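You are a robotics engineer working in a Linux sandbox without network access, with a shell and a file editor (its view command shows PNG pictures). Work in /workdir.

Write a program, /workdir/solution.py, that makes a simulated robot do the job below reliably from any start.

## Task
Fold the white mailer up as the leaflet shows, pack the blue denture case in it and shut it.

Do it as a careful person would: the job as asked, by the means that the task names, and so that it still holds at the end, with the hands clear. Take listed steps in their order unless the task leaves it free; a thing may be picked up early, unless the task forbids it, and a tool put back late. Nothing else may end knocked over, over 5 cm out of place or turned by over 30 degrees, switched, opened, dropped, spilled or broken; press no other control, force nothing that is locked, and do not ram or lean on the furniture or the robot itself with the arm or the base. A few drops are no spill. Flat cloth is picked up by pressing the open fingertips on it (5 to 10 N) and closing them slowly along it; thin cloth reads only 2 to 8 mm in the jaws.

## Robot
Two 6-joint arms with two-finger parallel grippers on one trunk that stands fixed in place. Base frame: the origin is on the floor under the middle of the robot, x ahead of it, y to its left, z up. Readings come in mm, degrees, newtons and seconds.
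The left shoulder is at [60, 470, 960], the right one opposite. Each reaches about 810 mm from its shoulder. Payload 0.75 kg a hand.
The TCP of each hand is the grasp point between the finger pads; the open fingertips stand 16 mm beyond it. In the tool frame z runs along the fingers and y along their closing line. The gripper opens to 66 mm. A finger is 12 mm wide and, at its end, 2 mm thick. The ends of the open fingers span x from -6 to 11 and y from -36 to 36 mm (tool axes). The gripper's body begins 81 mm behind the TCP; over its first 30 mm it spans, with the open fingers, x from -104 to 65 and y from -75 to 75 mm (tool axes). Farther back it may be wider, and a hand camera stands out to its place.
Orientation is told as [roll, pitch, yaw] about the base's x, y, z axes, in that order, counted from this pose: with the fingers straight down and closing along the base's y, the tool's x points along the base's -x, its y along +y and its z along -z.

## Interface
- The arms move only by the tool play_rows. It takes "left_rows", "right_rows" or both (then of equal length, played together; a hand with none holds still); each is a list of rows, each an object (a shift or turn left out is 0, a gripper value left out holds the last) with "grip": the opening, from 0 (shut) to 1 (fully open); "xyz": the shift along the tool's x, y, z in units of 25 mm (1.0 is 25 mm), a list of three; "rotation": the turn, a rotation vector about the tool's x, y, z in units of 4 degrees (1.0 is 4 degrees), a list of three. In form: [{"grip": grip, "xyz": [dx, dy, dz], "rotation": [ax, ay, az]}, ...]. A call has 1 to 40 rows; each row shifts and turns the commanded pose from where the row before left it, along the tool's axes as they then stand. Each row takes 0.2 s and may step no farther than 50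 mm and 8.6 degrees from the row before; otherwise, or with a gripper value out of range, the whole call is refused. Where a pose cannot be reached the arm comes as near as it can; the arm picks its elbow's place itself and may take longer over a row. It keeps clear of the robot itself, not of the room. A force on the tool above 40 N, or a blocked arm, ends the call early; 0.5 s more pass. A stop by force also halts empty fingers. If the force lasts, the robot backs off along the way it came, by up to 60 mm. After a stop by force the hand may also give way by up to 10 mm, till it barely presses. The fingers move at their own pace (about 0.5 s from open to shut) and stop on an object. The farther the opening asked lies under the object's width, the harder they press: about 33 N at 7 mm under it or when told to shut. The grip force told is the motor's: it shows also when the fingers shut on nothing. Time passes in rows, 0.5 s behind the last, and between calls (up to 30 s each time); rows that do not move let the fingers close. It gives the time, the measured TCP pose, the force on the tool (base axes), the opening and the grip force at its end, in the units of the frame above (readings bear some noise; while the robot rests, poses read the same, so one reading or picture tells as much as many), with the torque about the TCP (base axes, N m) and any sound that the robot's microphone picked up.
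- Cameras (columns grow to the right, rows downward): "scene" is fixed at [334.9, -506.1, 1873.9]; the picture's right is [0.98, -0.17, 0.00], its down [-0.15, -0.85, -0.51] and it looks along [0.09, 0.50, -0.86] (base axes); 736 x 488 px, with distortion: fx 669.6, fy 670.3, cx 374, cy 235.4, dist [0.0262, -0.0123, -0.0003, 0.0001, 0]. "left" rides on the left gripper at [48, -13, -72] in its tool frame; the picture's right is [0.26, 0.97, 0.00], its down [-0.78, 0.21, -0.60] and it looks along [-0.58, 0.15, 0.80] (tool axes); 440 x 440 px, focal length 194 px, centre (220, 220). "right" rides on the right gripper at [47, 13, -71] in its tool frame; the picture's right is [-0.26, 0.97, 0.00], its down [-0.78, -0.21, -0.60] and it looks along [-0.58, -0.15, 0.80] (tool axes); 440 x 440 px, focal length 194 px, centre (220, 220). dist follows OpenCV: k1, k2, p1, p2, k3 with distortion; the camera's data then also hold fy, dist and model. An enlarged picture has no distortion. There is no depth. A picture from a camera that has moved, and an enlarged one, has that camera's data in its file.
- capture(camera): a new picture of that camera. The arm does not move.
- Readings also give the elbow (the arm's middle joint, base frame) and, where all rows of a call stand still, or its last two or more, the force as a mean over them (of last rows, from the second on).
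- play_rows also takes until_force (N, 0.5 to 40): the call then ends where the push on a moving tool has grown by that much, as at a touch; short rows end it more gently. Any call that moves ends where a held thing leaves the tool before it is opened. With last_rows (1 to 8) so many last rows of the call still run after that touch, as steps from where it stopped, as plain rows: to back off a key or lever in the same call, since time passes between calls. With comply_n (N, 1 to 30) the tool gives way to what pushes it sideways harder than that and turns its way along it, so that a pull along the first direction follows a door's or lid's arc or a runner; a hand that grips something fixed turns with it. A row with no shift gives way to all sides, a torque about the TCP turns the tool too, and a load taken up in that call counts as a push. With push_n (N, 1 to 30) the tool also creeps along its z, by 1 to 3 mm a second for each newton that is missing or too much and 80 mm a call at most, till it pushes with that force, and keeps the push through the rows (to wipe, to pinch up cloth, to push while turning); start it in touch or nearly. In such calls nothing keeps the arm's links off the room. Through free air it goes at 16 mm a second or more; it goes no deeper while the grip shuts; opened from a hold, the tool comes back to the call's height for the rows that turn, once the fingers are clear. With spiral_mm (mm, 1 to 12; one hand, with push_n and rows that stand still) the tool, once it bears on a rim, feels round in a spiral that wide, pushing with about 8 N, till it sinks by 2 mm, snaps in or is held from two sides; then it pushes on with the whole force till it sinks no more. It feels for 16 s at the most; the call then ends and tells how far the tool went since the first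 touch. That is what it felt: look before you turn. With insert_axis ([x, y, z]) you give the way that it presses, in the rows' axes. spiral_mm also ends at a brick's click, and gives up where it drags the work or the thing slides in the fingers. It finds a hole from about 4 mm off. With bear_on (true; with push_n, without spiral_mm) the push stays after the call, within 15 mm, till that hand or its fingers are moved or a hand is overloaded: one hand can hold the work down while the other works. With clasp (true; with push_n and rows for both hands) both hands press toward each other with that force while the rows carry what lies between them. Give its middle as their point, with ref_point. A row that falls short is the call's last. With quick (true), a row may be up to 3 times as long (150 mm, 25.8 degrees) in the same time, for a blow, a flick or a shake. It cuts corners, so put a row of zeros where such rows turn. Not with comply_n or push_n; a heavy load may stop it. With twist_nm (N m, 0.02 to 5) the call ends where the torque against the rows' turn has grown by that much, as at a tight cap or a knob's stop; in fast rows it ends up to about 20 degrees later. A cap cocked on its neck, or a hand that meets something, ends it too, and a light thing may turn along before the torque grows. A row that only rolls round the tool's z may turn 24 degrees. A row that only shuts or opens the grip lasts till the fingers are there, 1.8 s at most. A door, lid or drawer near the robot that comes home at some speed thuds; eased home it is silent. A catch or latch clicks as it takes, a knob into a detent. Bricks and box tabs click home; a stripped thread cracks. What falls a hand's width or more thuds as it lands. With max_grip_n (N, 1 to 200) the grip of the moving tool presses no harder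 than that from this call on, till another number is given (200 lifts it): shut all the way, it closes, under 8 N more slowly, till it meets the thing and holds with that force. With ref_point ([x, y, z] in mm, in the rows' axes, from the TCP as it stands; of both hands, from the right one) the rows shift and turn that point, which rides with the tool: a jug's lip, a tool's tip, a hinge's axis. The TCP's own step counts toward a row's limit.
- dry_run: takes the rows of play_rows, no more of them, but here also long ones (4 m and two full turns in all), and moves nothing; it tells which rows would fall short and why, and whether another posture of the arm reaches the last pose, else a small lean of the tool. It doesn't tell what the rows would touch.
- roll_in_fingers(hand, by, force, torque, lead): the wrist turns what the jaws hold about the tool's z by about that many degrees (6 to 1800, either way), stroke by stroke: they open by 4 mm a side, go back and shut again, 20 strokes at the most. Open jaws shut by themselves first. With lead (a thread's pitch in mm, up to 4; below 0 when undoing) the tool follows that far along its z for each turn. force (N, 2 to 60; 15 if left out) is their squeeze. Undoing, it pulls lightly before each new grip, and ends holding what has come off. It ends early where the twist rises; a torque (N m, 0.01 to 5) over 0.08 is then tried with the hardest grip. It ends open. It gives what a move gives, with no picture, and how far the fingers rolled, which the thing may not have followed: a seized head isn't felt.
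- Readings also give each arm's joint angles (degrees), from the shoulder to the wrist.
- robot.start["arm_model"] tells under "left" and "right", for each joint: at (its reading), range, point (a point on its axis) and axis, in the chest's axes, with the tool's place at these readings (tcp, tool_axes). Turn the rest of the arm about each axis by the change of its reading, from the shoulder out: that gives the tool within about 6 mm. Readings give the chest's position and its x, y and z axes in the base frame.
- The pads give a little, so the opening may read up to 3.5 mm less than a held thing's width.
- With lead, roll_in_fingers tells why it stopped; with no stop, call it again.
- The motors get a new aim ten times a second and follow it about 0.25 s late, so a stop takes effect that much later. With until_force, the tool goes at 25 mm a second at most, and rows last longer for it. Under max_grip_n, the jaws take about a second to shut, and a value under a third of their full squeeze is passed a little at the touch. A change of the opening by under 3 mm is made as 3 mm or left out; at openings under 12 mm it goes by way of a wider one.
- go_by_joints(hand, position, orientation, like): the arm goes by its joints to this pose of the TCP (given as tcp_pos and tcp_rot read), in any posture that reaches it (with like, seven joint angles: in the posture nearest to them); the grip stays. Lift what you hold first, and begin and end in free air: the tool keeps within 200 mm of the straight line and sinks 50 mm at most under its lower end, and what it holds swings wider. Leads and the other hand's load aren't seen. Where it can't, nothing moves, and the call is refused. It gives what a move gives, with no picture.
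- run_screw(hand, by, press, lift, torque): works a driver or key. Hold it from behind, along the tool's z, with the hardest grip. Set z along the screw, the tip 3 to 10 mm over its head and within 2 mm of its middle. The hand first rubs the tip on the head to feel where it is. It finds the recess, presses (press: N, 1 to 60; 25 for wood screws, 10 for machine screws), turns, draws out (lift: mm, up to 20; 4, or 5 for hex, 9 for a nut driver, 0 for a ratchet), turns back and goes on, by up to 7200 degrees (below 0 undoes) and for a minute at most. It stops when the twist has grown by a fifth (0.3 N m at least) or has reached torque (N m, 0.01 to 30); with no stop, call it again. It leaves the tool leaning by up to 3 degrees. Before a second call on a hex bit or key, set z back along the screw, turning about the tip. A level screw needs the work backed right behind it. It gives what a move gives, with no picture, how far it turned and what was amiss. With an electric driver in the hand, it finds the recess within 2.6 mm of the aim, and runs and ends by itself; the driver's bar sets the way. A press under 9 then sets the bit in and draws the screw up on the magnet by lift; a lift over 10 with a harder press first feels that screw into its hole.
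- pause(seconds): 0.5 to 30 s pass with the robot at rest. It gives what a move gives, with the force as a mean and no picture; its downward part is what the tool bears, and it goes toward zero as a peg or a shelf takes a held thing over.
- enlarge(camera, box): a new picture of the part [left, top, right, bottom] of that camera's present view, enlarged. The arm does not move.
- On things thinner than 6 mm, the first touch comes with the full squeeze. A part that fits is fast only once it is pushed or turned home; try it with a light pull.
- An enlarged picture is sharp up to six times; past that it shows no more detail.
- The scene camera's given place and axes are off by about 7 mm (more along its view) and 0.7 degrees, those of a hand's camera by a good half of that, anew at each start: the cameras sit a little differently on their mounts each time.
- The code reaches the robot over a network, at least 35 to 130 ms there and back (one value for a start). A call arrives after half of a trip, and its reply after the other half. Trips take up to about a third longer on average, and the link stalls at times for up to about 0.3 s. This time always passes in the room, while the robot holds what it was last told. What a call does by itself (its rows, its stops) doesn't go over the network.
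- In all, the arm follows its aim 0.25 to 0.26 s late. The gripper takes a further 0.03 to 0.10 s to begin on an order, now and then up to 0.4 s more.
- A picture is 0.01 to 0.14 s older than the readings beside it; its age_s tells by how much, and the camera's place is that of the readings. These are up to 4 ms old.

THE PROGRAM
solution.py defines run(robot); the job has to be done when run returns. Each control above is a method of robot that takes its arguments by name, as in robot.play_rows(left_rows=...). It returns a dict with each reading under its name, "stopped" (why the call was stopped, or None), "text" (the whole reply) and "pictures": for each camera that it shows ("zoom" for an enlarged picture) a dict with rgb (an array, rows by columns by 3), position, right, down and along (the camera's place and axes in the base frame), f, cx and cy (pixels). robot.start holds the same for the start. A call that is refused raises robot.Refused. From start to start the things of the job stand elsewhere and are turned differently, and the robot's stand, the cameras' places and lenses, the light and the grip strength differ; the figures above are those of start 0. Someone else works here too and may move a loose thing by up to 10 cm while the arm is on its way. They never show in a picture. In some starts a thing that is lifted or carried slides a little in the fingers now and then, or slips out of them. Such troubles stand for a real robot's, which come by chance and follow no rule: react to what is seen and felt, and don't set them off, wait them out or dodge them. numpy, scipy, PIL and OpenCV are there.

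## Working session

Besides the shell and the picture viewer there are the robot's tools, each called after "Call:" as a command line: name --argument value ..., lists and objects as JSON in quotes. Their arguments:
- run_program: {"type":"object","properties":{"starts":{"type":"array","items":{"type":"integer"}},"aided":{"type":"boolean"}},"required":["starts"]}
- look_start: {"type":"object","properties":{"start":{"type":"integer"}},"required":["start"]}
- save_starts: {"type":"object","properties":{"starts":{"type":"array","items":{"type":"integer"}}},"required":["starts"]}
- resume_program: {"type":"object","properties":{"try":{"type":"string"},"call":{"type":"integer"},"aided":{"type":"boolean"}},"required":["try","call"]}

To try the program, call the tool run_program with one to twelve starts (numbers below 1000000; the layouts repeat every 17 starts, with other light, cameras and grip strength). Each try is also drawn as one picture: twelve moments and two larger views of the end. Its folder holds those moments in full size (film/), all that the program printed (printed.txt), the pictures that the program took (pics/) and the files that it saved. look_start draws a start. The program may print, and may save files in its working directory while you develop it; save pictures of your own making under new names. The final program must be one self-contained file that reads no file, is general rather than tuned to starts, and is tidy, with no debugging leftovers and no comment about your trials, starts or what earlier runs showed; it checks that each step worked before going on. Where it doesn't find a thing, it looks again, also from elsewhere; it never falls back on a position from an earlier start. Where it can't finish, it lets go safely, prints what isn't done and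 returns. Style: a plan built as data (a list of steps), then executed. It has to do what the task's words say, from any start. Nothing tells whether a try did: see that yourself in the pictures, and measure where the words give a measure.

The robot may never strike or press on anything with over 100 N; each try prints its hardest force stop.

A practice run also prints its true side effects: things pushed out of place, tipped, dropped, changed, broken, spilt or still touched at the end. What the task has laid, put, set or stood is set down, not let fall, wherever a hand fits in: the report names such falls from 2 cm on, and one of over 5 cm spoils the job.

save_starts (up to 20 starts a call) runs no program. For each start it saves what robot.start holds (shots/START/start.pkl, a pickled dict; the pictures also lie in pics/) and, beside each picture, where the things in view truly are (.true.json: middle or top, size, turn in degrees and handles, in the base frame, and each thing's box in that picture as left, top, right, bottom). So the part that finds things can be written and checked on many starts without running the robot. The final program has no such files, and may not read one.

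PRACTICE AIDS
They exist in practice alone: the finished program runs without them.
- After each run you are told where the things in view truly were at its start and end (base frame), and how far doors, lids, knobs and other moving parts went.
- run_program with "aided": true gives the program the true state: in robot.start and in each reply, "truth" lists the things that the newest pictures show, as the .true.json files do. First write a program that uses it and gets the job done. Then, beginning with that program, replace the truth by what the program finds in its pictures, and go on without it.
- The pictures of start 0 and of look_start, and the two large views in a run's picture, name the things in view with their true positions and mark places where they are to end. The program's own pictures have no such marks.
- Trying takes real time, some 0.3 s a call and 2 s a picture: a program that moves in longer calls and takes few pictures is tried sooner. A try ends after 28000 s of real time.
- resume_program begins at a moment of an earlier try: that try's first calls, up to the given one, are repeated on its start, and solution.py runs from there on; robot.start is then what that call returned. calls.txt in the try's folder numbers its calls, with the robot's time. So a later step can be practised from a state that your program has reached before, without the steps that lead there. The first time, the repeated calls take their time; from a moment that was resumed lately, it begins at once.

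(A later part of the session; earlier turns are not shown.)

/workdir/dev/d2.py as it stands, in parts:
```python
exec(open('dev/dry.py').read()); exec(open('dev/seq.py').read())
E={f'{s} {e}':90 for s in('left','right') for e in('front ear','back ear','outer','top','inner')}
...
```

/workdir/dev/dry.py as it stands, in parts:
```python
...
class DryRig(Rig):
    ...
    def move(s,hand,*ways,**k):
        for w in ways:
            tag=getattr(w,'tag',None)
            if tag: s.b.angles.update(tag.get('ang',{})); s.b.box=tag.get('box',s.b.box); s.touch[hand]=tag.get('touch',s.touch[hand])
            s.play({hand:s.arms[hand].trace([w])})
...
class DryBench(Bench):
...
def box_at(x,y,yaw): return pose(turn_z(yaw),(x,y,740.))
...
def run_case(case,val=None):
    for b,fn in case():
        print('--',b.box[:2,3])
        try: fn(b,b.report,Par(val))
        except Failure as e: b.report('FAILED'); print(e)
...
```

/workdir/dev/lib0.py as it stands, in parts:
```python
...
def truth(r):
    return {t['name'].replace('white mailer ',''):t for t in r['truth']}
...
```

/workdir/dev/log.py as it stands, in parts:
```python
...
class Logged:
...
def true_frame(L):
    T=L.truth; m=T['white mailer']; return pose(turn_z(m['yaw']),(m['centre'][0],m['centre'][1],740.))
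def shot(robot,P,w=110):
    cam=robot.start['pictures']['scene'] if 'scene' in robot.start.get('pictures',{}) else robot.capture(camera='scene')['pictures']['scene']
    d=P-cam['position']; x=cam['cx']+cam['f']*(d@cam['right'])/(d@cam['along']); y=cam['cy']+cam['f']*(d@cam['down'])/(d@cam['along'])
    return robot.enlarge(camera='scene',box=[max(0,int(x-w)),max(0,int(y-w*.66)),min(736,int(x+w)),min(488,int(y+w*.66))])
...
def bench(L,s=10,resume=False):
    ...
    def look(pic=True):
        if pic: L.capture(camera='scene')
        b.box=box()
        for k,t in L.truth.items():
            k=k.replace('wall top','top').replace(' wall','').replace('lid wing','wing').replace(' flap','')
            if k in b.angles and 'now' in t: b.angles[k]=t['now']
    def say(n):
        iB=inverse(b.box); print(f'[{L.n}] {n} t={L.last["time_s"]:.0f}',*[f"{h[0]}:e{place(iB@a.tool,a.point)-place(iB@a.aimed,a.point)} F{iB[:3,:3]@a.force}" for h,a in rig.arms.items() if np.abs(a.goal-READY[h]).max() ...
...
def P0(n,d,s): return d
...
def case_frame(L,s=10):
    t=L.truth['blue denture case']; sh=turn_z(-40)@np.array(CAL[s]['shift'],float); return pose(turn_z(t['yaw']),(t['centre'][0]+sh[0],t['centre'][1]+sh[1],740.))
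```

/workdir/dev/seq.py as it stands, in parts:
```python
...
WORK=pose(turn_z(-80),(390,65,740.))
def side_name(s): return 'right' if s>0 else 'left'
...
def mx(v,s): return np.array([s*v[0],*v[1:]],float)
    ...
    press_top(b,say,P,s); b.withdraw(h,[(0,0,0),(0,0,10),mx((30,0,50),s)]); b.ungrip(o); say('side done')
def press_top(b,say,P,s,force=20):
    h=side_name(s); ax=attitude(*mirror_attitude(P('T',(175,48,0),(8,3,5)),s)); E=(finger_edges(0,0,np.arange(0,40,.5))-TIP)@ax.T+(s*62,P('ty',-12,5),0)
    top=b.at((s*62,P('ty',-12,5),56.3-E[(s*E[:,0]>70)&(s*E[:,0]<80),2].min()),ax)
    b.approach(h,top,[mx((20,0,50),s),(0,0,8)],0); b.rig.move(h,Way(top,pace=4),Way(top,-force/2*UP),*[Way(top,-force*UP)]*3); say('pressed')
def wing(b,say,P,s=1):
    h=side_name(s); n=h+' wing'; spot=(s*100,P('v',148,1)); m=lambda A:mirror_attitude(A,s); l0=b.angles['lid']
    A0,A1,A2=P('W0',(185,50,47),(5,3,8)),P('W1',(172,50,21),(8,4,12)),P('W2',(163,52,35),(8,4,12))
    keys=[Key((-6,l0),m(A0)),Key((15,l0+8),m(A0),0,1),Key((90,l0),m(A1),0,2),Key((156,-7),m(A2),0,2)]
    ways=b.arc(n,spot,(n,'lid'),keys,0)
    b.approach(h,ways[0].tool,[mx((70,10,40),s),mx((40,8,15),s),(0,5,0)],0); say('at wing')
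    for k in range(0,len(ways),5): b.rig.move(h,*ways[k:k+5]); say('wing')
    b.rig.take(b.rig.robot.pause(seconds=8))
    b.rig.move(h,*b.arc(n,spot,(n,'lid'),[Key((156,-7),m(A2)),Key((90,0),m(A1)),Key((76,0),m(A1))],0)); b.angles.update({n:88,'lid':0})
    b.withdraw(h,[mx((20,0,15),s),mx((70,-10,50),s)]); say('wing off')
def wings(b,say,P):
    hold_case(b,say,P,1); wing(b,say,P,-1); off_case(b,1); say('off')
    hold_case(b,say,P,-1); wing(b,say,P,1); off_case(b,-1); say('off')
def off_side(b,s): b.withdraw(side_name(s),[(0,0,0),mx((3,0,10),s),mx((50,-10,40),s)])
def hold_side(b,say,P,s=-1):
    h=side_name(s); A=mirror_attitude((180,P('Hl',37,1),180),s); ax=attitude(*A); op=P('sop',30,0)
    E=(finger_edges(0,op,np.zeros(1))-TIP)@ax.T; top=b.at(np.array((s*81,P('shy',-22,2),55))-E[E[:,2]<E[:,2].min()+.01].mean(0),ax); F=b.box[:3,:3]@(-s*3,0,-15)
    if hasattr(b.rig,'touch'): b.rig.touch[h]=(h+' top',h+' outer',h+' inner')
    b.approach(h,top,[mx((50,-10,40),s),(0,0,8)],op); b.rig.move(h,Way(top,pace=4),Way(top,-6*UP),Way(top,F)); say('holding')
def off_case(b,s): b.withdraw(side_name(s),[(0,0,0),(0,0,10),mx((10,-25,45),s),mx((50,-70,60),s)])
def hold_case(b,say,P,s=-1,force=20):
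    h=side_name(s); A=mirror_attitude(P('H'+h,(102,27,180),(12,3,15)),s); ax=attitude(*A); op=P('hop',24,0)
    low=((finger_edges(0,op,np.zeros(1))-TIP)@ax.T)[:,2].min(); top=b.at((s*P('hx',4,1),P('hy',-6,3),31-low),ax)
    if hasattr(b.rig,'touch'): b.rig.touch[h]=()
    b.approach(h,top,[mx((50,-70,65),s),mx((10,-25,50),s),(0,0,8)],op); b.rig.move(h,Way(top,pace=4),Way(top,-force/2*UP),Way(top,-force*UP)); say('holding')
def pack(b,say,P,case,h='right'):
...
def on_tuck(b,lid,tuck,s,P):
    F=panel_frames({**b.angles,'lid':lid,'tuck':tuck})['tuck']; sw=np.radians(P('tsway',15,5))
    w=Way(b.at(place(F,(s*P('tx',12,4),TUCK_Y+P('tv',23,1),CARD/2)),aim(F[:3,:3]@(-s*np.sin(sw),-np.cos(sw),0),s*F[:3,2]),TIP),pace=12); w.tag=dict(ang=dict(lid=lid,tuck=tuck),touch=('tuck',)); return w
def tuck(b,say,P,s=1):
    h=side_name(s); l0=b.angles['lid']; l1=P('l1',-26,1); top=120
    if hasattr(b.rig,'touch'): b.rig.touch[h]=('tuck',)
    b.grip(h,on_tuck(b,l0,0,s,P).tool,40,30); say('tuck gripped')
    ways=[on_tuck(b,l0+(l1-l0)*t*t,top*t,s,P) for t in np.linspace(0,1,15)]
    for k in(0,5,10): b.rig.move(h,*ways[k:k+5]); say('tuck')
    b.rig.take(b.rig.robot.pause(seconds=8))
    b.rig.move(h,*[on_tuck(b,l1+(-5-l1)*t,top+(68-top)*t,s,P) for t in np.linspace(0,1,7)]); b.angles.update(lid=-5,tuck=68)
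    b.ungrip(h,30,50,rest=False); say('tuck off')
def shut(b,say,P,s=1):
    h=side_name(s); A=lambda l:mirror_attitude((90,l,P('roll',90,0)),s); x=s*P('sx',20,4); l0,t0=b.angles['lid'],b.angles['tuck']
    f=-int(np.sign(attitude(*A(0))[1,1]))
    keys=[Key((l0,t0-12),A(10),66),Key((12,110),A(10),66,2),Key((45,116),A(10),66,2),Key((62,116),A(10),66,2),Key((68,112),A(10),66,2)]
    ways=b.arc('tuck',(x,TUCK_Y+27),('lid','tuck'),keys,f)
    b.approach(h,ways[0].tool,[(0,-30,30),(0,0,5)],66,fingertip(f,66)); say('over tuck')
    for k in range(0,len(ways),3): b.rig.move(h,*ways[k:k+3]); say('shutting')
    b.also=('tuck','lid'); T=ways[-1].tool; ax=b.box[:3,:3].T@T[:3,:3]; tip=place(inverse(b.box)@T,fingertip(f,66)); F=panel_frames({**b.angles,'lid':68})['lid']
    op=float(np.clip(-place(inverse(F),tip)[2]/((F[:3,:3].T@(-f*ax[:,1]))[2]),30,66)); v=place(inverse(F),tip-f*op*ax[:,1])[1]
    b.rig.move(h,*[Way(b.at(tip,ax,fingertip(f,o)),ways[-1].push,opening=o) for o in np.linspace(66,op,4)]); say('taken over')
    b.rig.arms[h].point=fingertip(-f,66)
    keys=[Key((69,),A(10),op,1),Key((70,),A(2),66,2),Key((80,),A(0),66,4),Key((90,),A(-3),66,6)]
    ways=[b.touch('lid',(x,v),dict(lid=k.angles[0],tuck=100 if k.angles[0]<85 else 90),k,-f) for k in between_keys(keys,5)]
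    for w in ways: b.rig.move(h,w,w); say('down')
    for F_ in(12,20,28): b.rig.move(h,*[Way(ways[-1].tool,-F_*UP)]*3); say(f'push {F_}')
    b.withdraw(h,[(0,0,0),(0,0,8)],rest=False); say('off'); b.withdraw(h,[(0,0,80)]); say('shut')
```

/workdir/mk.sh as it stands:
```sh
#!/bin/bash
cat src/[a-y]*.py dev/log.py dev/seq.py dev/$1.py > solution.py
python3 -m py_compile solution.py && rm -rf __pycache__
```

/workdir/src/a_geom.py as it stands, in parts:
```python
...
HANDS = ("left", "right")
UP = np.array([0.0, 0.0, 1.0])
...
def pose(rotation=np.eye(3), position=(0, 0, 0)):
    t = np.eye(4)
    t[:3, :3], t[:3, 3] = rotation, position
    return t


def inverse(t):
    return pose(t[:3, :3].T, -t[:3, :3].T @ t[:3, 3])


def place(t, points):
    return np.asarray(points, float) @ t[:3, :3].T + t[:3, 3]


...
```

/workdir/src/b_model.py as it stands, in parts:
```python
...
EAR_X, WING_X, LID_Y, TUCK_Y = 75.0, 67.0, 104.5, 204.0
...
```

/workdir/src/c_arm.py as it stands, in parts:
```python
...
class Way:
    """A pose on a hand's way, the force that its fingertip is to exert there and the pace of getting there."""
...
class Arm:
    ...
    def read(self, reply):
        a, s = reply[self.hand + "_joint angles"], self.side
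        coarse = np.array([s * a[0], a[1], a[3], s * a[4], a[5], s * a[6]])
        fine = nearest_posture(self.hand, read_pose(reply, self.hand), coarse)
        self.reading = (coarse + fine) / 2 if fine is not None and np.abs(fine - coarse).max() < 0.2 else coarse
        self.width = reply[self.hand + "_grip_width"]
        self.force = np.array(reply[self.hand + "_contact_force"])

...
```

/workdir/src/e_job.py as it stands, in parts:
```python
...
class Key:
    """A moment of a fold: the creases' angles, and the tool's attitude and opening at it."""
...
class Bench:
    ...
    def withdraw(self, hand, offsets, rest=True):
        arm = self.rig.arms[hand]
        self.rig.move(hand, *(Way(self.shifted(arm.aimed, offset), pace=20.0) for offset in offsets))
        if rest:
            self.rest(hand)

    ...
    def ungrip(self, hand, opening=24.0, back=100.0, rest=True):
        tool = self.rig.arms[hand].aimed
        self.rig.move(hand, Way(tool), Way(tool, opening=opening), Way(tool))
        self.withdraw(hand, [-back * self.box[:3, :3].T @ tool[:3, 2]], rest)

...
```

```bash
cd /workdir; python3 - <<'E'
s=open('dev/seq.py').read()
s=s.replace("P('l1',-26,1); top=120","P('l1',-36,0); top=120").replace("-np.cos(sw),0),s*F[:3,2])","-np.cos(sw),0),-s*F[:3,2])").replace("P('tsway',15,5)","P('tsway',60,5)").replace("P('tx',12,4)","P('tx',42,2)")
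s=s.replace("on_tuck(b,l0+(l1-l0)*t*t,top*t,s,P)","on_tuck(b,l0+(l1-l0)*t,top*t,s,P)")
s=s.replace("l1+(-5-l1)*t,top+(68-top)*t,s,P) for t in np.linspace(0,1,7)]); b.angles.update(lid=-5,tuck=68)","l1+(-18-l1)*t,top+(68-top)*t,s,P) for t in np.linspace(0,1,7)]); b.angles.update(lid=-18,tuck=68)")
s=s.replace("b.ungrip(h,30,50,rest=False); say('tuck off')","b.ungrip(h,30,60); say('tuck off')")
s=s.replace("keys=[Key((-6,l0),m(A0)),Key((15,l0+8),m(A0),0,1),Key((90,l0),m(A1),0,2),Key((156,-7),m(A2),0,2)]","keys=[Key((-6,l0),m(A0)),Key((15,0),m(A0),0,1),Key((90,-4),m(A1),0,1.5),Key((146,-18),m(A2),0,1.5)]")
s=s.replace("[Key((156,-7),m(A2)),Key((90,0),m(A1)),Key((76,0),m(A1))],0)); b.angles.update({n:88,'lid':0})","[Key((146,-18),m(A2)),Key((90,-14),m(A1)),Key((76,-14),m(A1))],0)); b.angles.update({n:88,'lid':-14})")
s=s.replace("P('T',(175,48,0),(8,3,5))","P('T',(172,50,0),(8,3,5))").replace("P('ty',-12,5)","P('ty',-16,5)")
s+='''
def off_top(b,s): b.withdraw(side_name(s),[(0,0,0),(0,0,10),mx((30,0,50),s)])
def finish1(b,say,P,look=lambda:0):
    if hasattr(b.rig,'touch'): b.rig.touch={h:(h+' top',h+' outer',h+' inner') for h in HANDS}
    press_top(b,say,P,1); off_top(b,1); look(); press_top(b,say,P,-1); look(); tuck(b,say,P,1); off_top(b,-1); look(); say('off')
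'''
open('dev/seq.py','w').write(s)
E
cat > dev/d3.py <<'E'
exec(open('dev/dry.py').read()); exec(open('dev/seq.py').read())
E={f'{s} {e}':90 for s in('left','right') for e in('front ear','back ear','outer','top','inner')}
def case(): yield DryBench(WORK,front=89,back=89,lid=8,**E),lambda b,say,P:(finish1(b,say,P),pack(b,say,P,box_at(570,-127,92)),wings(b,say,P))
run_case(case)
E
python3 dev/d3.py | cut -c1-170
```

```text
-- [390.  65.]
pressed        r sing=36 body=10 fing=5 | q [  43.   40.   95.   80.   36. -114.]
pressed        l body=10 fing=5 sing=29 | q [ -37.   25.  128. -121.   31.  149.]
tuck gripped   r body=10 fing=5 | q [38. 39. 78. 72. 50. 70.]
tuck           r body=10 fing=5 sing=39 | q [40. 37. 85. 87. 39. 38.]
tuck           r body=12 fing=5 sing=36 | q [ 41.  40.  91. 120.  38. -16.]
tuck           r body=24 fing=5 joint=21 sing=40 | q [ 41.  49.  88. 141.  51. -59.]
tuck off       r body=22 fing=5 joint=21 sing=36 | q [ 25. -22. 112.   0.  75.   0.]
off            l body=22 fing=5 sing=30 | q [-25. -22. 112.   0.  75.   0.]
case gripped   r joint=17 sing=43 body=20 | q [  39.   53.   66.  -22.   43. -129.]
lifted         r body=21 joint=20 | q [  39.   44.   64.  -18.   54. -134.]
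down           r body=24 fing=4 plate=37 joint=9 | q [  65.   61.   49.  -24.   57. -114.]
packed         r fing=4 plate=34 joint=9 | q [ 25. -22. 112.   0.  75.   0.]
holding        r plate=34 joint=18 sing=43 fing=4 | q [  65.   52.   64.  -25.   46. -122.]
at wing        l leaf=36 fing=4 | q [-18.  31. 105. -72.  48.  74.]
wing           l body=14 fing=4 leaf=58 arms=71 | q [-20.  26. 113. -75.  46.  77.]
wing           l !body=7(OTHER cam/tuck@0/5) fing=4 arms=56 sing=38 | q [-25.  22. 120. -86.  38.  91.]
wing           l body=11 fing=4 arms=37 sing=31 | q [-31.  20. 123. -98.  31. 108.]
wing           l body=16 fing=4 arms=34 sing=26 | q [ -34.   21.  121. -108.   26.  102.]
wing           l fing=4 arms=30 sing=24 | q [ -35.   23.  119. -114.   24.   99.]
wing off       l body=21 fing=4 arms=31 sing=24 | q [-25. -22. 112.   0.  75.   0.]
off            r fing=4 plate=34 joint=18 sing=42 | q [ 25. -22. 112.   0.  75.   0.]
holding        l plate=30 sing=40 fing=4 | q [-61.  38.  93.  37.  40.  94.]
at wing        r joint=14 fing=4 | q [ 32.  56.  54.  54.  64. -49.]
wing           r !body=7(OTHER cam/tuck@4/5) fing=4 arms=67 joint=15 | q [ 33.  48.  69.  58.  60. -55.]
wing           r body=8 fing=4 arms=53 joint=24 | q [ 36.  41.  82.  64.  49. -70.]
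wing           r body=12 fing=4 arms=37 sing=40 | q [ 40.  39.  86.  68.  40. -77.]
wing           r body=16 fing=4 arms=33 sing=35 | q [ 42.  41.  84.  70.  35. -65.]
wing           r fing=4 arms=30 sing=33 | q [ 43.  42.  82.  71.  33. -60.]
wing off       r body=21 fing=4 arms=31 sing=33 | q [ 25. -22. 112.   0.  75.   0.]
off            l fing=4 plate=29 sing=40 | q [-25. -22. 112.   0.  75.   0.]
```

```bash
cd /workdir; cat > dev/e16.py <<'E'
SHOW=('lid','llw','rlw','tf','lwt','rwt')
def main(L):
    b,look,say=bench(L,resume=True); look(); say('start')
    def say2(t):
        if t in('pressed','tuck off','off','packed','wing off','wing'): say(t)
    finish1(b,say2,P0,look)
    pack(b,say2,P0,case_frame(L)); look(); print(place(inverse(true_frame(L)),L.truth['blue denture case']['centre']))
    hold_case(b,say2,P0,1); wing(b,say2,P0,-1); off_case(b,1); look()
    hold_case(b,say2,P0,-1); wing(b,say2,P0,1); off_case(b,-1); look(); say('end'); shot(L,place(b.box,(0,0,80)),90)
E
./mk.sh e16
```

```text
(no output)
```

Call:
resume_program --try "039_start10" --call 274 --aided true

```text
start 10: the program ran to its end; ended at 691 s after 99 calls; force stops 0; side effects: none; picture: runs/042_start10/film.png
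truly, at the start (base frame, mm): white mailer middle [429.0, 57.0, 741.0], turned -40.0 degrees; blue denture case middle [570.0, -127.0, 754.0], turned 92.0 degrees; white mailer inside top [431.0, 60.0, 743.0], turned -40.0 degrees; white mailer left back ear middle [404.0, 178.0, 741.0], turned to 0.0 degrees (shut 90.0, open 0.0); white mailer left wall top middle [325.0, 144.0, 741.0], turned to 0.0 degrees (shut 90.0, open 0.0); white mailer left outer wall middle [348.0, 125.0, 741.0], turned to -0.0 degrees (shut 90.0, open 0.0); white mailer left inner wall middle [303.0, 163.0, 741.0], turned to 0.0 degrees (shut 90.0, open 0.0); white mailer left lid wing middle [463.0, 231.0, 741.0], turned to 0.0 degrees (shut 90.0, open 0.0); white mailer back wall middle [479.0, 117.0, 741.0], turned to -0.0 degrees (shut 90.0, open 0.0); white mailer left front ear middle [305.0, 61.0, 741.0], turned to -0.0 degrees (shut 90.0, open 0.0); white mailer lid middle [528.0, 175.0, 741.0], turned to -0.0 degrees (shut 90.0, open 0.0); white mailer front wall middle [379.0, -2.0, 741.0], turned to 0.0 degrees (shut 90.0, open 0.0); white mailer tuck flap middle [575.0, 231.0, 741.0], turned to -0.0 degrees (shut 90.0, open 0.0); white mailer right front ear middle [454.0, -64.0, 741.0], turned to -0.0 degrees (shut 90.0, open 0.0); white mailer right back ear middle [552.0, 53.0, 741.0], turned to 0.0 degrees (shut 90.0, open 0.0); white mailer right lid wing middle [594.0, 120.0, 741.0], turned to 0.0 degrees (shut 90.0, open 0.0)
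truly, at the end (base frame, mm): white mailer middle [385.0, 67.0, 741.0], turned -78.0 degrees; blue denture case middle [389.0, 69.0, 757.0], turned 102.0 degrees; white mailer inside top [389.0, 68.0, 743.0], turned -78.0 degrees; white mailer left lid wing middle [413.0, 142.0, 848.0], turned to 87.9 degrees (shut 90.0, open 0.0); white mailer tuck flap middle [437.0, 78.0, 906.0], turned to 63.8 degrees (shut 90.0, open 0.0); white mailer left wall top middle [370.0, 140.0, 794.0], turned to 94.2 degrees (shut 90.0, open 0.0); white mailer left outer wall middle [369.0, 144.0, 768.0], turned to 89.5 degrees (shut 90.0, open 0.0); white mailer lid middle [446.0, 80.0, 844.0], turned to -10.2 degrees (shut 90.0, open 0.0); white mailer left inner wall middle [370.0, 137.0, 768.0], turned to 85.0 degrees (shut 90.0, open 0.0); white mailer left front ear middle [341.0, 134.0, 767.0], turned to 89.4 degrees (shut 90.0, open 0.0); leaflet middle [621.0, 400.0, 873.0], turned -53.0 degrees; white mailer back wall middle [436.0, 78.0, 768.0], turned to 89.2 degrees (shut 90.0, open 0.0); white mailer right lid wing middle [441.0, 10.0, 848.0], turned to 90.0 degrees (shut 90.0, open 0.0); white mailer front wall middle [335.0, 56.0, 768.0], turned to 89.5 degrees (shut 90.0, open 0.0); white mailer right wall top middle [401.0, -7.0, 794.0], turned to 93.6 degrees (shut 90.0, open 0.0)
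truly, parts that move: white mailer left back ear turns from 90 (shut) to 0 (open) degrees: 0 at the start, 0 to 0 on the way, 0 at the end; white mailer left wall top turns from 90 (shut) to 0 (open) degrees: 0 at the start, 0 to 95.4 on the way, 94.2 at the end; white mailer left outer wall turns from 90 (shut) to 0 (open) degrees: -0 at the start, -0 to 89.6 on the way, 89.5 at the end; white mailer left inner wall turns from 90 (shut) to 0 (open) degrees: 0 at the start, 0 to 102.2 on the way, 85 at the end; white mailer left lid wing turns from 90 (shut) to 0 (open) degrees: 0 at the start, 0 to 148.5 on the way, 87.9 at the end; white mailer back wall turns from 90 (shut) to 0 (open) degrees: -0 at the start, -0 to 91.4 on the way, 89.2 at the end; white mailer left front ear turns from 90 (shut) to 0 (open) degrees: -0 at the start, -0 to 89.4 on the way, 89.4 at the end; white mailer lid turns from 90 (shut) to 0 (open) degrees: -0 at the start, -26.6 to 9.9 on the way, -10.2 at the end
-3.9] F[-0.8 -0.7 29.4] [384.0, 67.0, 749.0] y-78.0 t6 llw=2 lwt=77 lid=9 rlw=1 rwt=96
[17] pressed t=525 l:e[-1.7  0.6 -3.7] F[ 1.4 -2.6 24.7] [384.0, 66.0, 742.0] y-79.0 t0 llw=2 lwt=95 lid=9 rlw=1 rwt=95
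[33] tuck off t=556 l:e[-1.5  0.6 -3.8] F[ 2.  -1.2 23.9] [385.0, 67.0, 742.0] y-78.0 t0 llw=2 lwt=95 lid=-13 rlw=1 rwt=94 tf=64
[36] off t=562 [385.0, 67.0, 741.0] y-78.0 t0 llw=2 lwt=94 lid=-13 rlw=1 rwt=94 tf=64
[53] packed t=594 [386.0, 67.0, 741.0] y-78.0 t0 llw=2 lwt=94 lid=-13 rlw=1 rwt=94 tf=64
[ 1.2  5.9 17. ]
[64] wing t=612 l:e[-1.8 -1.3 -0.5] F[ 0.1  5.4 -2.6] r:e[0.6 0.6 0.2] F[-0.6  6.1 20.9] [386.0, 67.0, 741.0] y-78.0 t0 llw=13 lwt=94 lid=-5 rlw=1 rwt=94 tf=64
[65] wing t=614 l:e[-2.7  0.9 -0.2] F[-0.9  4.2 -1.9] r:e[0.8 0.5 0.1] F[-0.2  5.1 21.1] [386.0, 67.0, 741.0] y-78.0 t0 llw=46 lwt=94 lid=-4 rlw=1 rwt=94 tf=64
[66] wing t=615 l:e[-1.9 -0.9  0.7] F[-4.2 -0.4  1.1] r:e[0.8 0.5 0.1] F[-1.2  6.1 20.4] [386.0, 67.0, 741.0] y-78.0 t0 llw=96 lwt=94 lid=-10 rlw=1 rwt=94 tf=64
[67] wing t=617 l:e[-2.1  1.   0.8] F[-3.3 -2.   1.9] r:e[0.8 0.5 0.1] F[-0.8  5.8 20.9] [386.0, 67.0, 741.0] y-78.0 t0 llw=131 lwt=94 lid=-16 rlw=1 rwt=94 tf=64
[68] wing t=618 l:e[-4.1  1.9 -0.4] F[-3.3 -4.   2.1] r:e[0.8 0.5 0.1] F[-0.7  6.2 20.8] [386.0, 67.0, 741.0] y-78.0 t0 llw=146 lwt=94 lid=-18 rlw=1 rwt=94 tf=64
[72] wing off t=634 r:e[1.1 0.  0.1] F[-1.1  5.3 21.6] [386.0, 67.0, 741.0] y-78.0 t0 llw=88 lwt=94 lid=-13 rlw=1 rwt=94 tf=64
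[87] wing t=661 l:e[-3.2 -2.6 -0.2] F[ 3.1  4.8 22.1] r:e[-3.2  0.5 -0.3] F[-2.1  9.  -2.6] [385.0, 67.0, 741.0] y-78.0 t0 llw=88 lwt=94 lid=-4 rlw=11 rwt=94 tf=64
[88] wing t=663 l:e[-3.4 -2.7 -0.2] F[ 2.2  6.1 22.8] r:e[0.2 2.1 0.1] F[-0.   7.  -2.4] [385.0, 67.0, 741.0] y-78.0 t0 llw=88 lwt=94 lid=-1 rlw=42 rwt=94 tf=64
[89] wing t=664 l:e[-3.5 -2.7 -0.2] F[ 2.8  5.2 22.5] r:e[ 6.4  7.6 -0.3] F[ 1.7  6.2 -3. ] [385.0, 67.0, 741.0] y-78.0 t0 llw=88 lwt=94 lid=-3 rlw=77 rwt=94 tf=64
[90] wing t=666 l:e[-3.5 -2.7 -0.2] F[ 2.   5.6 21.9] r:e[-1.1  0.6  0.3] F[ 3.6 -4.8  1.9] [385.0, 67.0, 741.0] y-78.0 t0 llw=88 lwt=94 lid=-14 rlw=135 rwt=94 tf=64
[91] wing t=667 l:e[-3.5 -2.8 -0.3] F[ 2.9  5.2 21.3] r:e[-0.3  0.7 -0.9] F[ 3.6 -5.7  2.2] [385.0, 67.0, 741.0] y-78.0 t0 llw=88 lwt=94 lid=-16 rlw=150 rwt=94 tf=64
[95] wing off t=683 l:e[-3.5 -2.7 -0.6] F[ 0.9  6.  21.9] [385.0, 67.0, 741.0] y-78.0 t0 llw=88 lwt=94 lid=-10 rlw=90 rwt=94 tf=64
[98] end t=691 [385.0, 67.0, 741.0] y-78.0 t0 llw=88 lwt=94 lid=-10 rlw=90 rwt=94 tf=64
```

```bash
cd /workdir; cut -c1-190 runs/042_start10/printed.txt | head -14
```

```text
[3] start t=501 [384.0, 68.0, 741.0] y-78.0 t0 llw=2 lwt=77 lid=9 rlw=1 rwt=80
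[9] pressed t=510 r:e[ 5.5 -2.8 -3.9] F[-0.8 -0.7 29.4] [384.0, 67.0, 749.0] y-78.0 t6 llw=2 lwt=77 lid=9 rlw=1 rwt=96
[17] pressed t=525 l:e[-1.7  0.6 -3.7] F[ 1.4 -2.6 24.7] [384.0, 66.0, 742.0] y-79.0 t0 llw=2 lwt=95 lid=9 rlw=1 rwt=95
[33] tuck off t=556 l:e[-1.5  0.6 -3.8] F[ 2.  -1.2 23.9] [385.0, 67.0, 742.0] y-78.0 t0 llw=2 lwt=95 lid=-13 rlw=1 rwt=94 tf=64
[36] off t=562 [385.0, 67.0, 741.0] y-78.0 t0 llw=2 lwt=94 lid=-13 rlw=1 rwt=94 tf=64
[53] packed t=594 [386.0, 67.0, 741.0] y-78.0 t0 llw=2 lwt=94 lid=-13 rlw=1 rwt=94 tf=64
[ 1.2  5.9 17. ]
[64] wing t=612 l:e[-1.8 -1.3 -0.5] F[ 0.1  5.4 -2.6] r:e[0.6 0.6 0.2] F[-0.6  6.1 20.9] [386.0, 67.0, 741.0] y-78.0 t0 llw=13 lwt=94 lid=-5 rlw=1 rwt=94 tf=64
[65] wing t=614 l:e[-2.7  0.9 -0.2] F[-0.9  4.2 -1.9] r:e[0.8 0.5 0.1] F[-0.2  5.1 21.1] [386.0, 67.0, 741.0] y-78.0 t0 llw=46 lwt=94 lid=-4 rlw=1 rwt=94 tf=64
[66] wing t=615 l:e[-1.9 -0.9  0.7] F[-4.2 -0.4  1.1] r:e[0.8 0.5 0.1] F[-1.2  6.1 20.4] [386.0, 67.0, 741.0] y-78.0 t0 llw=96 lwt=94 lid=-10 rlw=1 rwt=94 tf=64
[67] wing t=617 l:e[-2.1  1.   0.8] F[-3.3 -2.   1.9] r:e[0.8 0.5 0.1] F[-0.8  5.8 20.9] [386.0, 67.0, 741.0] y-78.0 t0 llw=131 lwt=94 lid=-16 rlw=1 rwt=94 tf=64
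[68] wing t=618 l:e[-4.1  1.9 -0.4] F[-3.3 -4.   2.1] r:e[0.8 0.5 0.1] F[-0.7  6.2 20.8] [386.0, 67.0, 741.0] y-78.0 t0 llw=146 lwt=94 lid=-18 rlw=1 rwt=94 tf=64
[72] wing off t=634 r:e[1.1 0.  0.1] F[-1.1  5.3 21.6] [386.0, 67.0, 741.0] y-78.0 t0 llw=88 lwt=94 lid=-13 rlw=1 rwt=94 tf=64
[87] wing t=661 l:e[-3.2 -2.6 -0.2] F[ 3.1  4.8 22.1] r:e[-3.2  0.5 -0.3] F[-2.1  9.  -2.6] [385.0, 67.0, 741.0] y-78.0 t0 llw=88 lwt=94 lid=-4 rlw=11 rwt=94 tf=64
```

```bash
cd /workdir; python3 - <<'E'
s=open('dev/seq.py').read()
s=s.replace("P('l1',-36,0)","P('l1',-25,0)").replace("l1+(-18-l1)*t","l1+(-14-l1)*t").replace("lid=-18,tuck=68","lid=-13,tuck=66")
s=s.replace("Way(top,-force/2*UP),*[Way(top,-force*UP)]*3)","Way(top,-force/2*UP),*[Way(top,force*b.box[:3,:3]@(-.17*s,0,-1))]*3)").replace("def press_top(b,say,P,s,force=20)","def press_top(b,say,P,s,force=17)")
s=s.replace("keys=[Key((l0,t0-12),A(10),66),Key((12,110),A(10),66,2),Key((45,116),A(10),66,2),Key((62,116),A(10),66,2),Key((68,112),A(10),66,2)]","keys=[Key((l0,t0-10),A(10),66),Key((0,t0+10),A(10),66,1),Key((12,112),A(10),66,2),Key((45,120),A(10),66,2),Key((62,119),A(10),66,2),Key((68,112),A(10),66,2)]")
s=s.replace("(x,TUCK_Y+27)","(x,TUCK_Y+30)")
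open('dev/seq.py','w').write(s)
E
cat > dev/d3.py <<'E'
exec(open('dev/dry.py').read()); exec(open('dev/seq.py').read())
E={f'{s} {e}':90 for s in('left','right') for e in('front ear','back ear','outer','top','inner','wing')}
def case(): yield DryBench(WORK,front=89,back=89,lid=-10,tuck=64,**E),lambda b,say,P:(hold_side(b,say,P,1),shut(b,say,P,-1))
run_case(case)
E
python3 dev/d3.py | cut -c1-130
cat > dev/e17.py <<'E'
SHOW=('lid','llw','rlw','tf')
def main(L):
    b,look,say=bench(L,resume=True); look(); say('start')
    hold_side(b,say,P0,1); look(False); shut(b,say,P0,-1); off_side(b,1); look(); say('end'); shot(L,place(b.box,(0,0,50)),70)
E
./mk.sh e17; tail -1 runs/042_start10/calls.txt
```

```text
-- [390.  65.]
holding        r sing=41 body=21 fing=4 | q [43. 40. 88. 50. 41. 88.]
over tuck      l arms=68 body=23 fing=4 | q [ -45.   37.   57.    8.   80. -146.]
shutting       l body=17 fing=4 arms=59 | q [ -46.   35.   62.    9.   77. -148.]
shutting       l body=11 fing=4 arms=56 | q [ -48.   34.   67.    9.   74. -150.]
shutting       l body=16 fing=4 arms=47 joint=23 | q [ -49.   33.   71.    9.   71. -152.]
shutting       l body=16 fing=4 arms=45 joint=22 | q [ -50.   33.   75.    9.   68. -153.]
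shutting       l body=19 !fing=3(OTHER f+1/right wing@2/3) arms=38 joint=19 | q [ -52.   33.   80.   10.   63. -156.]
shutting       l !fing=3(OTHER f-1/right wing@3/5) arms=38 joint=16 | q [ -54.   34.   84.   11.   58. -159.]
shutting       l !fing=3(OTHER f-1/right wing@1/2) arms=38 joint=15 | q [ -54.   35.   85.   11.   56. -160.]
taken over     l !fing=1(f-1/lid@3/4) arms=38 joint=14 | q [ -55.   35.   86.   11.   56. -161.]
down           l !fing=-2(f+1/tuck@0/2) arms=38 joint=14 | q [ -55.   35.   86.   11.   56. -161.]
down           l !fing=3(OTHER f+1/right wing@0/3) arms=38 joint=18 | q [ -52.   36.   82.    2.   61. -153.]
down           l !fing=3(OTHER f+1/right wing@0/2) arms=38 joint=22 | q [ -52.   36.   82.    1.   61. -153.]
down           l !fing=2(OTHER f+1/lid@0/2) arms=38 joint=23 | q [ -52.   37.   82.    0.   61. -152.]
down           l !fing=1(OTHER f+1/lid@0/2) arms=38 | q [ -51.   38.   81.   -1.   62. -151.]
down           l fing=3 arms=38 | q [ -51.   38.   80.   -3.   63. -149.]
push 12        l fing=3 arms=38 | q [ -51.   38.   80.   -3.   63. -149.]
push 20        l fing=3 arms=38 | q [ -51.   38.   80.   -3.   63. -149.]
push 28        l fing=3 arms=38 | q [ -51.   38.   80.   -3.   63. -149.]
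off            l fing=3 arms=38 | q [ -51.   38.   80.   -3.   64. -149.]
shut           l fing=4 arms=38 | q [-25. -22. 112.   0.  75.   0.]
373 690.7 s enlarge
```

Call:
resume_program --try "042_start10" --call 373 --aided true

```text
start 10: the program ran to its end; ended at 742 s after 39 calls; force stops 0; side effects: none; picture: runs/043_start10/film.png
truly, at the start (base frame, mm): white mailer middle [429.0, 57.0, 741.0], turned -40.0 degrees; blue denture case middle [570.0, -127.0, 754.0], turned 92.0 degrees; white mailer inside top [431.0, 60.0, 743.0], turned -40.0 degrees; white mailer left back ear middle [404.0, 178.0, 741.0], turned to 0.0 degrees (shut 90.0, open 0.0); white mailer left wall top middle [325.0, 144.0, 741.0], turned to 0.0 degrees (shut 90.0, open 0.0); white mailer left outer wall middle [348.0, 125.0, 741.0], turned to -0.0 degrees (shut 90.0, open 0.0); white mailer left inner wall middle [303.0, 163.0, 741.0], turned to 0.0 degrees (shut 90.0, open 0.0); white mailer left lid wing middle [463.0, 231.0, 741.0], turned to 0.0 degrees (shut 90.0, open 0.0); white mailer back wall middle [479.0, 117.0, 741.0], turned to -0.0 degrees (shut 90.0, open 0.0); white mailer left front ear middle [305.0, 61.0, 741.0], turned to -0.0 degrees (shut 90.0, open 0.0); white mailer lid middle [528.0, 175.0, 741.0], turned to -0.0 degrees (shut 90.0, open 0.0); white mailer front wall middle [379.0, -2.0, 741.0], turned to 0.0 degrees (shut 90.0, open 0.0); white mailer tuck flap middle [575.0, 231.0, 741.0], turned to -0.0 degrees (shut 90.0, open 0.0); white mailer right front ear middle [454.0, -64.0, 741.0], turned to -0.0 degrees (shut 90.0, open 0.0); white mailer right back ear middle [552.0, 53.0, 741.0], turned to 0.0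 degrees (shut 90.0, open 0.0); white mailer right lid wing middle [594.0, 120.0, 741.0], turned to 0.0 degrees (shut 90.0, open 0.0)
truly, at the end (base frame, mm): white mailer middle [301.0, 105.0, 741.0], turned -60.0 degrees; blue denture case middle [557.0, -131.0, 754.0], turned 82.0 degrees; white mailer inside top [304.0, 106.0, 743.0], turned -60.0 degrees; white mailer left lid wing middle [296.0, 199.0, 845.0], turned to 27.9 degrees (shut 90.0, open 0.0); white mailer tuck flap middle [328.0, 120.0, 904.0], turned to 65.9 degrees (shut 90.0, open 0.0); white mailer lid middle [345.0, 130.0, 844.0], turned to -1.4 degrees (shut 90.0, open 0.0); white mailer left wall top middle [263.0, 170.0, 794.0], turned to 94.2 degrees (shut 90.0, open 0.0); white mailer left outer wall middle [262.0, 173.0, 768.0], turned to 89.5 degrees (shut 90.0, open 0.0); white mailer left inner wall middle [265.0, 167.0, 768.0], turned to 85.0 degrees (shut 90.0, open 0.0); white mailer left front ear middle [238.0, 155.0, 767.0], turned to 89.4 degrees (shut 90.0, open 0.0); white mailer back wall middle [345.0, 130.0, 768.0], turned to 90.6 degrees (shut 90.0, open 0.0); white mailer right lid wing middle [383.0, 53.0, 845.0], turned to 17.5 degrees (shut 90.0, open 0.0); leaflet middle [621.0, 400.0, 873.0], turned -53.0 degrees; white mailer front wall middle [256.0, 79.0, 768.0], turned to 89.5 degrees (shut 90.0, open 0.0); white mailer right wall top middle [338.0, 39.0, 794.0], turned to 93.3 degrees (shut 90.0, open 0.0); white mailer right inner wall middle [336.0, 42.0, 768.0], turned to 85.9 degrees (shut 90.0, open 0.0)
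truly, parts that move: white mailer left back ear turns from 90 (shut) to 0 (open) degrees: 0 at the start, 0 to 0 on the way, 0 at the end; white mailer left wall top turns from 90 (shut) to 0 (open) degrees: 0 at the start, 0 to 95.4 on the way, 94.2 at the end; white mailer left outer wall turns from 90 (shut) to 0 (open) degrees: -0 at the start, -0 to 89.6 on the way, 89.5 at the end; white mailer left inner wall turns from 90 (shut) to 0 (open) degrees: 0 at the start, 0 to 102.2 on the way, 85 at the end; white mailer left lid wing turns from 90 (shut) to 0 (open) degrees: 0 at the start, 0 to 52.2 on the way, 27.9 at the end; white mailer back wall turns from 90 (shut) to 0 (open) degrees: -0 at the start, -0 to 91.5 on the way, 90.6 at the end; white mailer left front ear turns from 90 (shut) to 0 (open) degrees: -0 at the start, -0 to 89.4 on the way, 89.4 at the end; white mailer lid turns from 90 (shut) to 0 (open) degrees: -0 at the start, -26.6 to 16.2 on the way, -1.4 at the end
0 t1 llw=28 lid=8 rlw=24 tf=107
[18] shutting t=714 l:e[-4.3  8.1  0.4] F[2.8 1.2 1.8] r:e[ 3.7 -3.6 -4.1] F[ 0.2  1.5 16. ] [333.0, 99.0, 741.0] y-78.0 t0 llw=28 lid=10 rlw=22 tf=122
[19] shutting t=715 l:e[-5.4 11.8 -0.5] F[0.6 0.6 2.3] r:e[ 3.9 -3.6 -4.2] F[ 0.7  2.5 17.5] [333.0, 99.0, 742.0] y-78.0 t0 llw=28 lid=1 rlw=21 tf=70
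[20] shutting t=717 l:e[-6.2 17.7  0.8] F[-0.2  2.2  3.6] r:e[ 4.  -3.6 -4.3] F[ 1.2  1.7 16.4] [332.0, 99.0, 742.0] y-78.0 t0 llw=28 lid=9 rlw=21 tf=69
[21] shutting t=718 l:e[-5.7 22.2  3.3] F[0.9 4.2 5.7] r:e[ 4.  -3.7 -4.3] F[ 1.1  1.4 16.1] [332.0, 99.0, 741.0] y-78.0 t0 llw=28 lid=11 rlw=21 tf=75
[22] taken over t=719 l:e[-8.7 24.3  3.2] F[1.9 5.2 2.1] r:e[ 4.  -4.2 -4.3] F[ 0.7  1.3 16.7] [327.0, 100.0, 742.0] y-75.0 t0 llw=28 lid=12 rlw=20 tf=75
[23] down t=720 l:e[-9.9 20.1  4.6] F[-1.9  7.1  8.6] r:e[ 4.  -4.5 -4.4] F[ 1.9  0.5 17.8] [325.0, 100.0, 741.0] y-74.0 t0 llw=28 lid=15 rlw=15 tf=72
[24] down t=722 l:e[-11.   16.6   4.4] F[-5.8  5.9  7.9] r:e[ 3.8 -5.4 -4.5] F[ 2.1  0.8 18.3] [321.0, 101.0, 741.0] y-72.0 t0 llw=28 lid=16 rlw=15 tf=70
[25] down t=722 l:e[-9.9 18.6  5.9] F[-5.8  6.4 10.3] r:e[ 3.8 -5.4 -4.5] F[ 1.1  0.8 18.4] [320.0, 101.0, 741.0] y-72.0 t0 llw=28 lid=16 rlw=15 tf=70
[26] down t=723 l:e[-9.1 20.1  6.5] F[-5.6  7.1 10.5] r:e[ 3.8 -5.5 -4.5] F[ 1.9  1.  18.2] [320.0, 101.0, 741.0] y-72.0 t0 llw=28 lid=16 rlw=15 tf=70
[27] down t=724 l:e[-8.  22.   7.1] F[-5.   8.  11.6] r:e[ 3.8 -5.5 -4.5] F[ 2.3  1.6 17.4] [320.0, 101.0, 741.0] y-72.0 t0 llw=28 lid=14 rlw=17 tf=72
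[28] down t=725 l:e[-7.8 22.8  8.2] F[-6.2  5.9 14.7] r:e[ 3.8 -5.5 -4.5] F[ 1.   1.2 17.9] [320.0, 101.0, 741.0] y-72.0 t0 llw=28 lid=13 rlw=17 tf=73
[29] push 12 t=726 l:e[-7.6 22.9  8.1] F[-6.3  7.1 19. ] r:e[ 3.8 -5.5 -4.5] F[ 1.9  1.5 17. ] [320.0, 101.0, 741.0] y-72.0 t0 llw=28 lid=13 rlw=17 tf=74
[30] push 20 t=728 l:e[-7.6 23.1  7.4] F[-3.2  9.  25.9] r:e[ 3.8 -5.5 -4.5] F[ 0.5  1.5 17.2] [320.0, 100.0, 741.0] y-72.0 t0 llw=28 lid=12 rlw=17 tf=75
[31] push 28 t=729 l:e[-7.8 23.1  7.2] F[-5.7  9.  31.8] r:e[ 3.8 -5.5 -4.5] F[ 1.7  2.4 18.3] [320.0, 100.0, 741.0] y-72.0 t0 llw=28 lid=12 rlw=17 tf=75
[32] off t=730 l:e[-8.7 20.9  3. ] F[ 2.5  7.8 -1. ] r:e[ 3.3 -6.9 -4.5] F[ 3.  -0.1 17.6] [319.0, 101.0, 743.0] y-71.0 t1 llw=28 lid=10 rlw=17 tf=74
[34] shut t=737 r:e[ 3.2 -6.4 -5.3] F[ 0.   1.  16.7] [301.0, 103.0, 743.0] y-60.0 t1 llw=28 lid=-2 rlw=18 tf=66
[37] end t=742 [301.0, 105.0, 741.0] y-60.0 t0 llw=28 lid=-1 rlw=18 tf=66
```

```bash
cd /workdir; cut -c1-190 runs/043_start10/printed.txt | head -8
```

```text
[3] start t=692 [333.0, 100.0, 741.0] y-78.0 t0 llw=28 lid=-6 rlw=24 tf=58
[9] holding t=701 r:e[ 5.9 -2.3 -4.5] F[ 2.1  1.2 17.2] [333.0, 100.0, 745.0] y-78.0 t3 llw=28 lid=-6 rlw=24 tf=58
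[14] over tuck t=709 l:e[-1.9 -0.7 -2.8] F[1.1 0.2 0.7] r:e[ 5.1 -2.5 -4.1] F[ 1.2  1.8 17.2] [332.0, 100.0, 744.0] y-78.0 t2 llw=28 lid=-6 rlw=24 tf=58
[15] shutting t=711 l:e[-1.  -0.7 -0.9] F[3.3 2.4 0. ] r:e[ 5.1 -2.6 -4.1] F[ 0.1  2.2 17.8] [332.0, 100.0, 744.0] y-78.0 t2 llw=28 lid=-2 rlw=24 tf=68
[16] shutting t=712 l:e[-1.7  1.1 -0.5] F[3.3 2.1 1.3] r:e[ 5.  -2.7 -4.1] F[-0.2  2.3 16.8] [332.0, 100.0, 743.0] y-78.0 t1 llw=28 lid=4 rlw=24 tf=86
[17] shutting t=713 l:e[-3.6  4.1 -0.6] F[-0.6 -0.4  5.2] r:e[ 4.3 -3.1 -4.1] F[-1.2  2.9 15.2] [332.0, 99.0, 742.0] y-78.0 t1 llw=28 lid=8 rlw=24 tf=107
[18] shutting t=714 l:e[-4.3  8.1  0.4] F[2.8 1.2 1.8] r:e[ 3.7 -3.6 -4.1] F[ 0.2  1.5 16. ] [333.0, 99.0, 741.0] y-78.0 t0 llw=28 lid=10 rlw=22 tf=122
[19] shutting t=715 l:e[-5.4 11.8 -0.5] F[0.6 0.6 2.3] r:e[ 3.9 -3.6 -4.2] F[ 0.7  2.5 17.5] [333.0, 99.0, 742.0] y-78.0 t0 llw=28 lid=1 rlw=21 tf=70
```

```bash
cd /workdir; python3 - <<'E'
s=open('dev/seq.py').read()
s=s.replace("F=b.box[:3,:3]@(-s*3,0,-15)","F=b.box[:3,:3]@(-s*4,0,-15)").replace("np.array((s*81,P('shy'","np.array((s*80,P('shy'")
s=s.replace("b.rig.move(h,Way(top,pace=4),Way(top,-6*UP),Way(top,F)); say('holding')","lean_on(b,h,top,F); say('holding')")
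s=s.replace("b.rig.move(h,Way(top,pace=4),Way(top,-force/2*UP),*[Way(top,force*b.box[:3,:3]@(-.17*s,0,-1))]*3); say('pressed')","lean_on(b,h,top,force*b.box[:3,:3]@(-.2*s,0,-1)); say('pressed')")
s+='''
def lean_on(b,h,top,F):
    a=b.rig.arms[h]; b.rig.move(h,Way(top,pace=4),Way(top,F*.4)); T=top.copy()
    for k in range(3):
        e=(place(a.tool,a.point)-place(top,a.point))*(1,1,0) if not hasattr(b.rig,'touch') else np.zeros(3)
        if k and np.linalg.norm(e)<2: break
        T=pose(T[:3,:3],T[:3,3]-e); b.rig.move(h,Way(T,F),Way(T,F))
'''
open('dev/seq.py','w').write(s)
E
cat > dev/e17.py <<'E'
SHOW=('lid','llw','rlw','tf')
def main(L):
    b,look,say=bench(L,resume=True); look(); say('start')
    def say2(t):
        if t in('pressed',): say(t)
    finish1(b,say2,P0,look)
    pack(b,say2,P0,case_frame(L)); look(); print(place(inverse(true_frame(L)),L.truth['blue denture case']['centre']))
    hold_case(b,say2,P0,1); wing(b,say2,P0,-1); off_case(b,1); look()
    hold_case(b,say2,P0,-1); wing(b,say2,P0,1); off_case(b,-1); look(); say('end')
    hold_side(b,say,P0,1); look(False); shut(b,say,P0,-1); off_side(b,1); look(); say('end'); shot(L,place(b.box,(0,0,50)),70)
E
./mk.sh e17
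```

```text
(no output)
```

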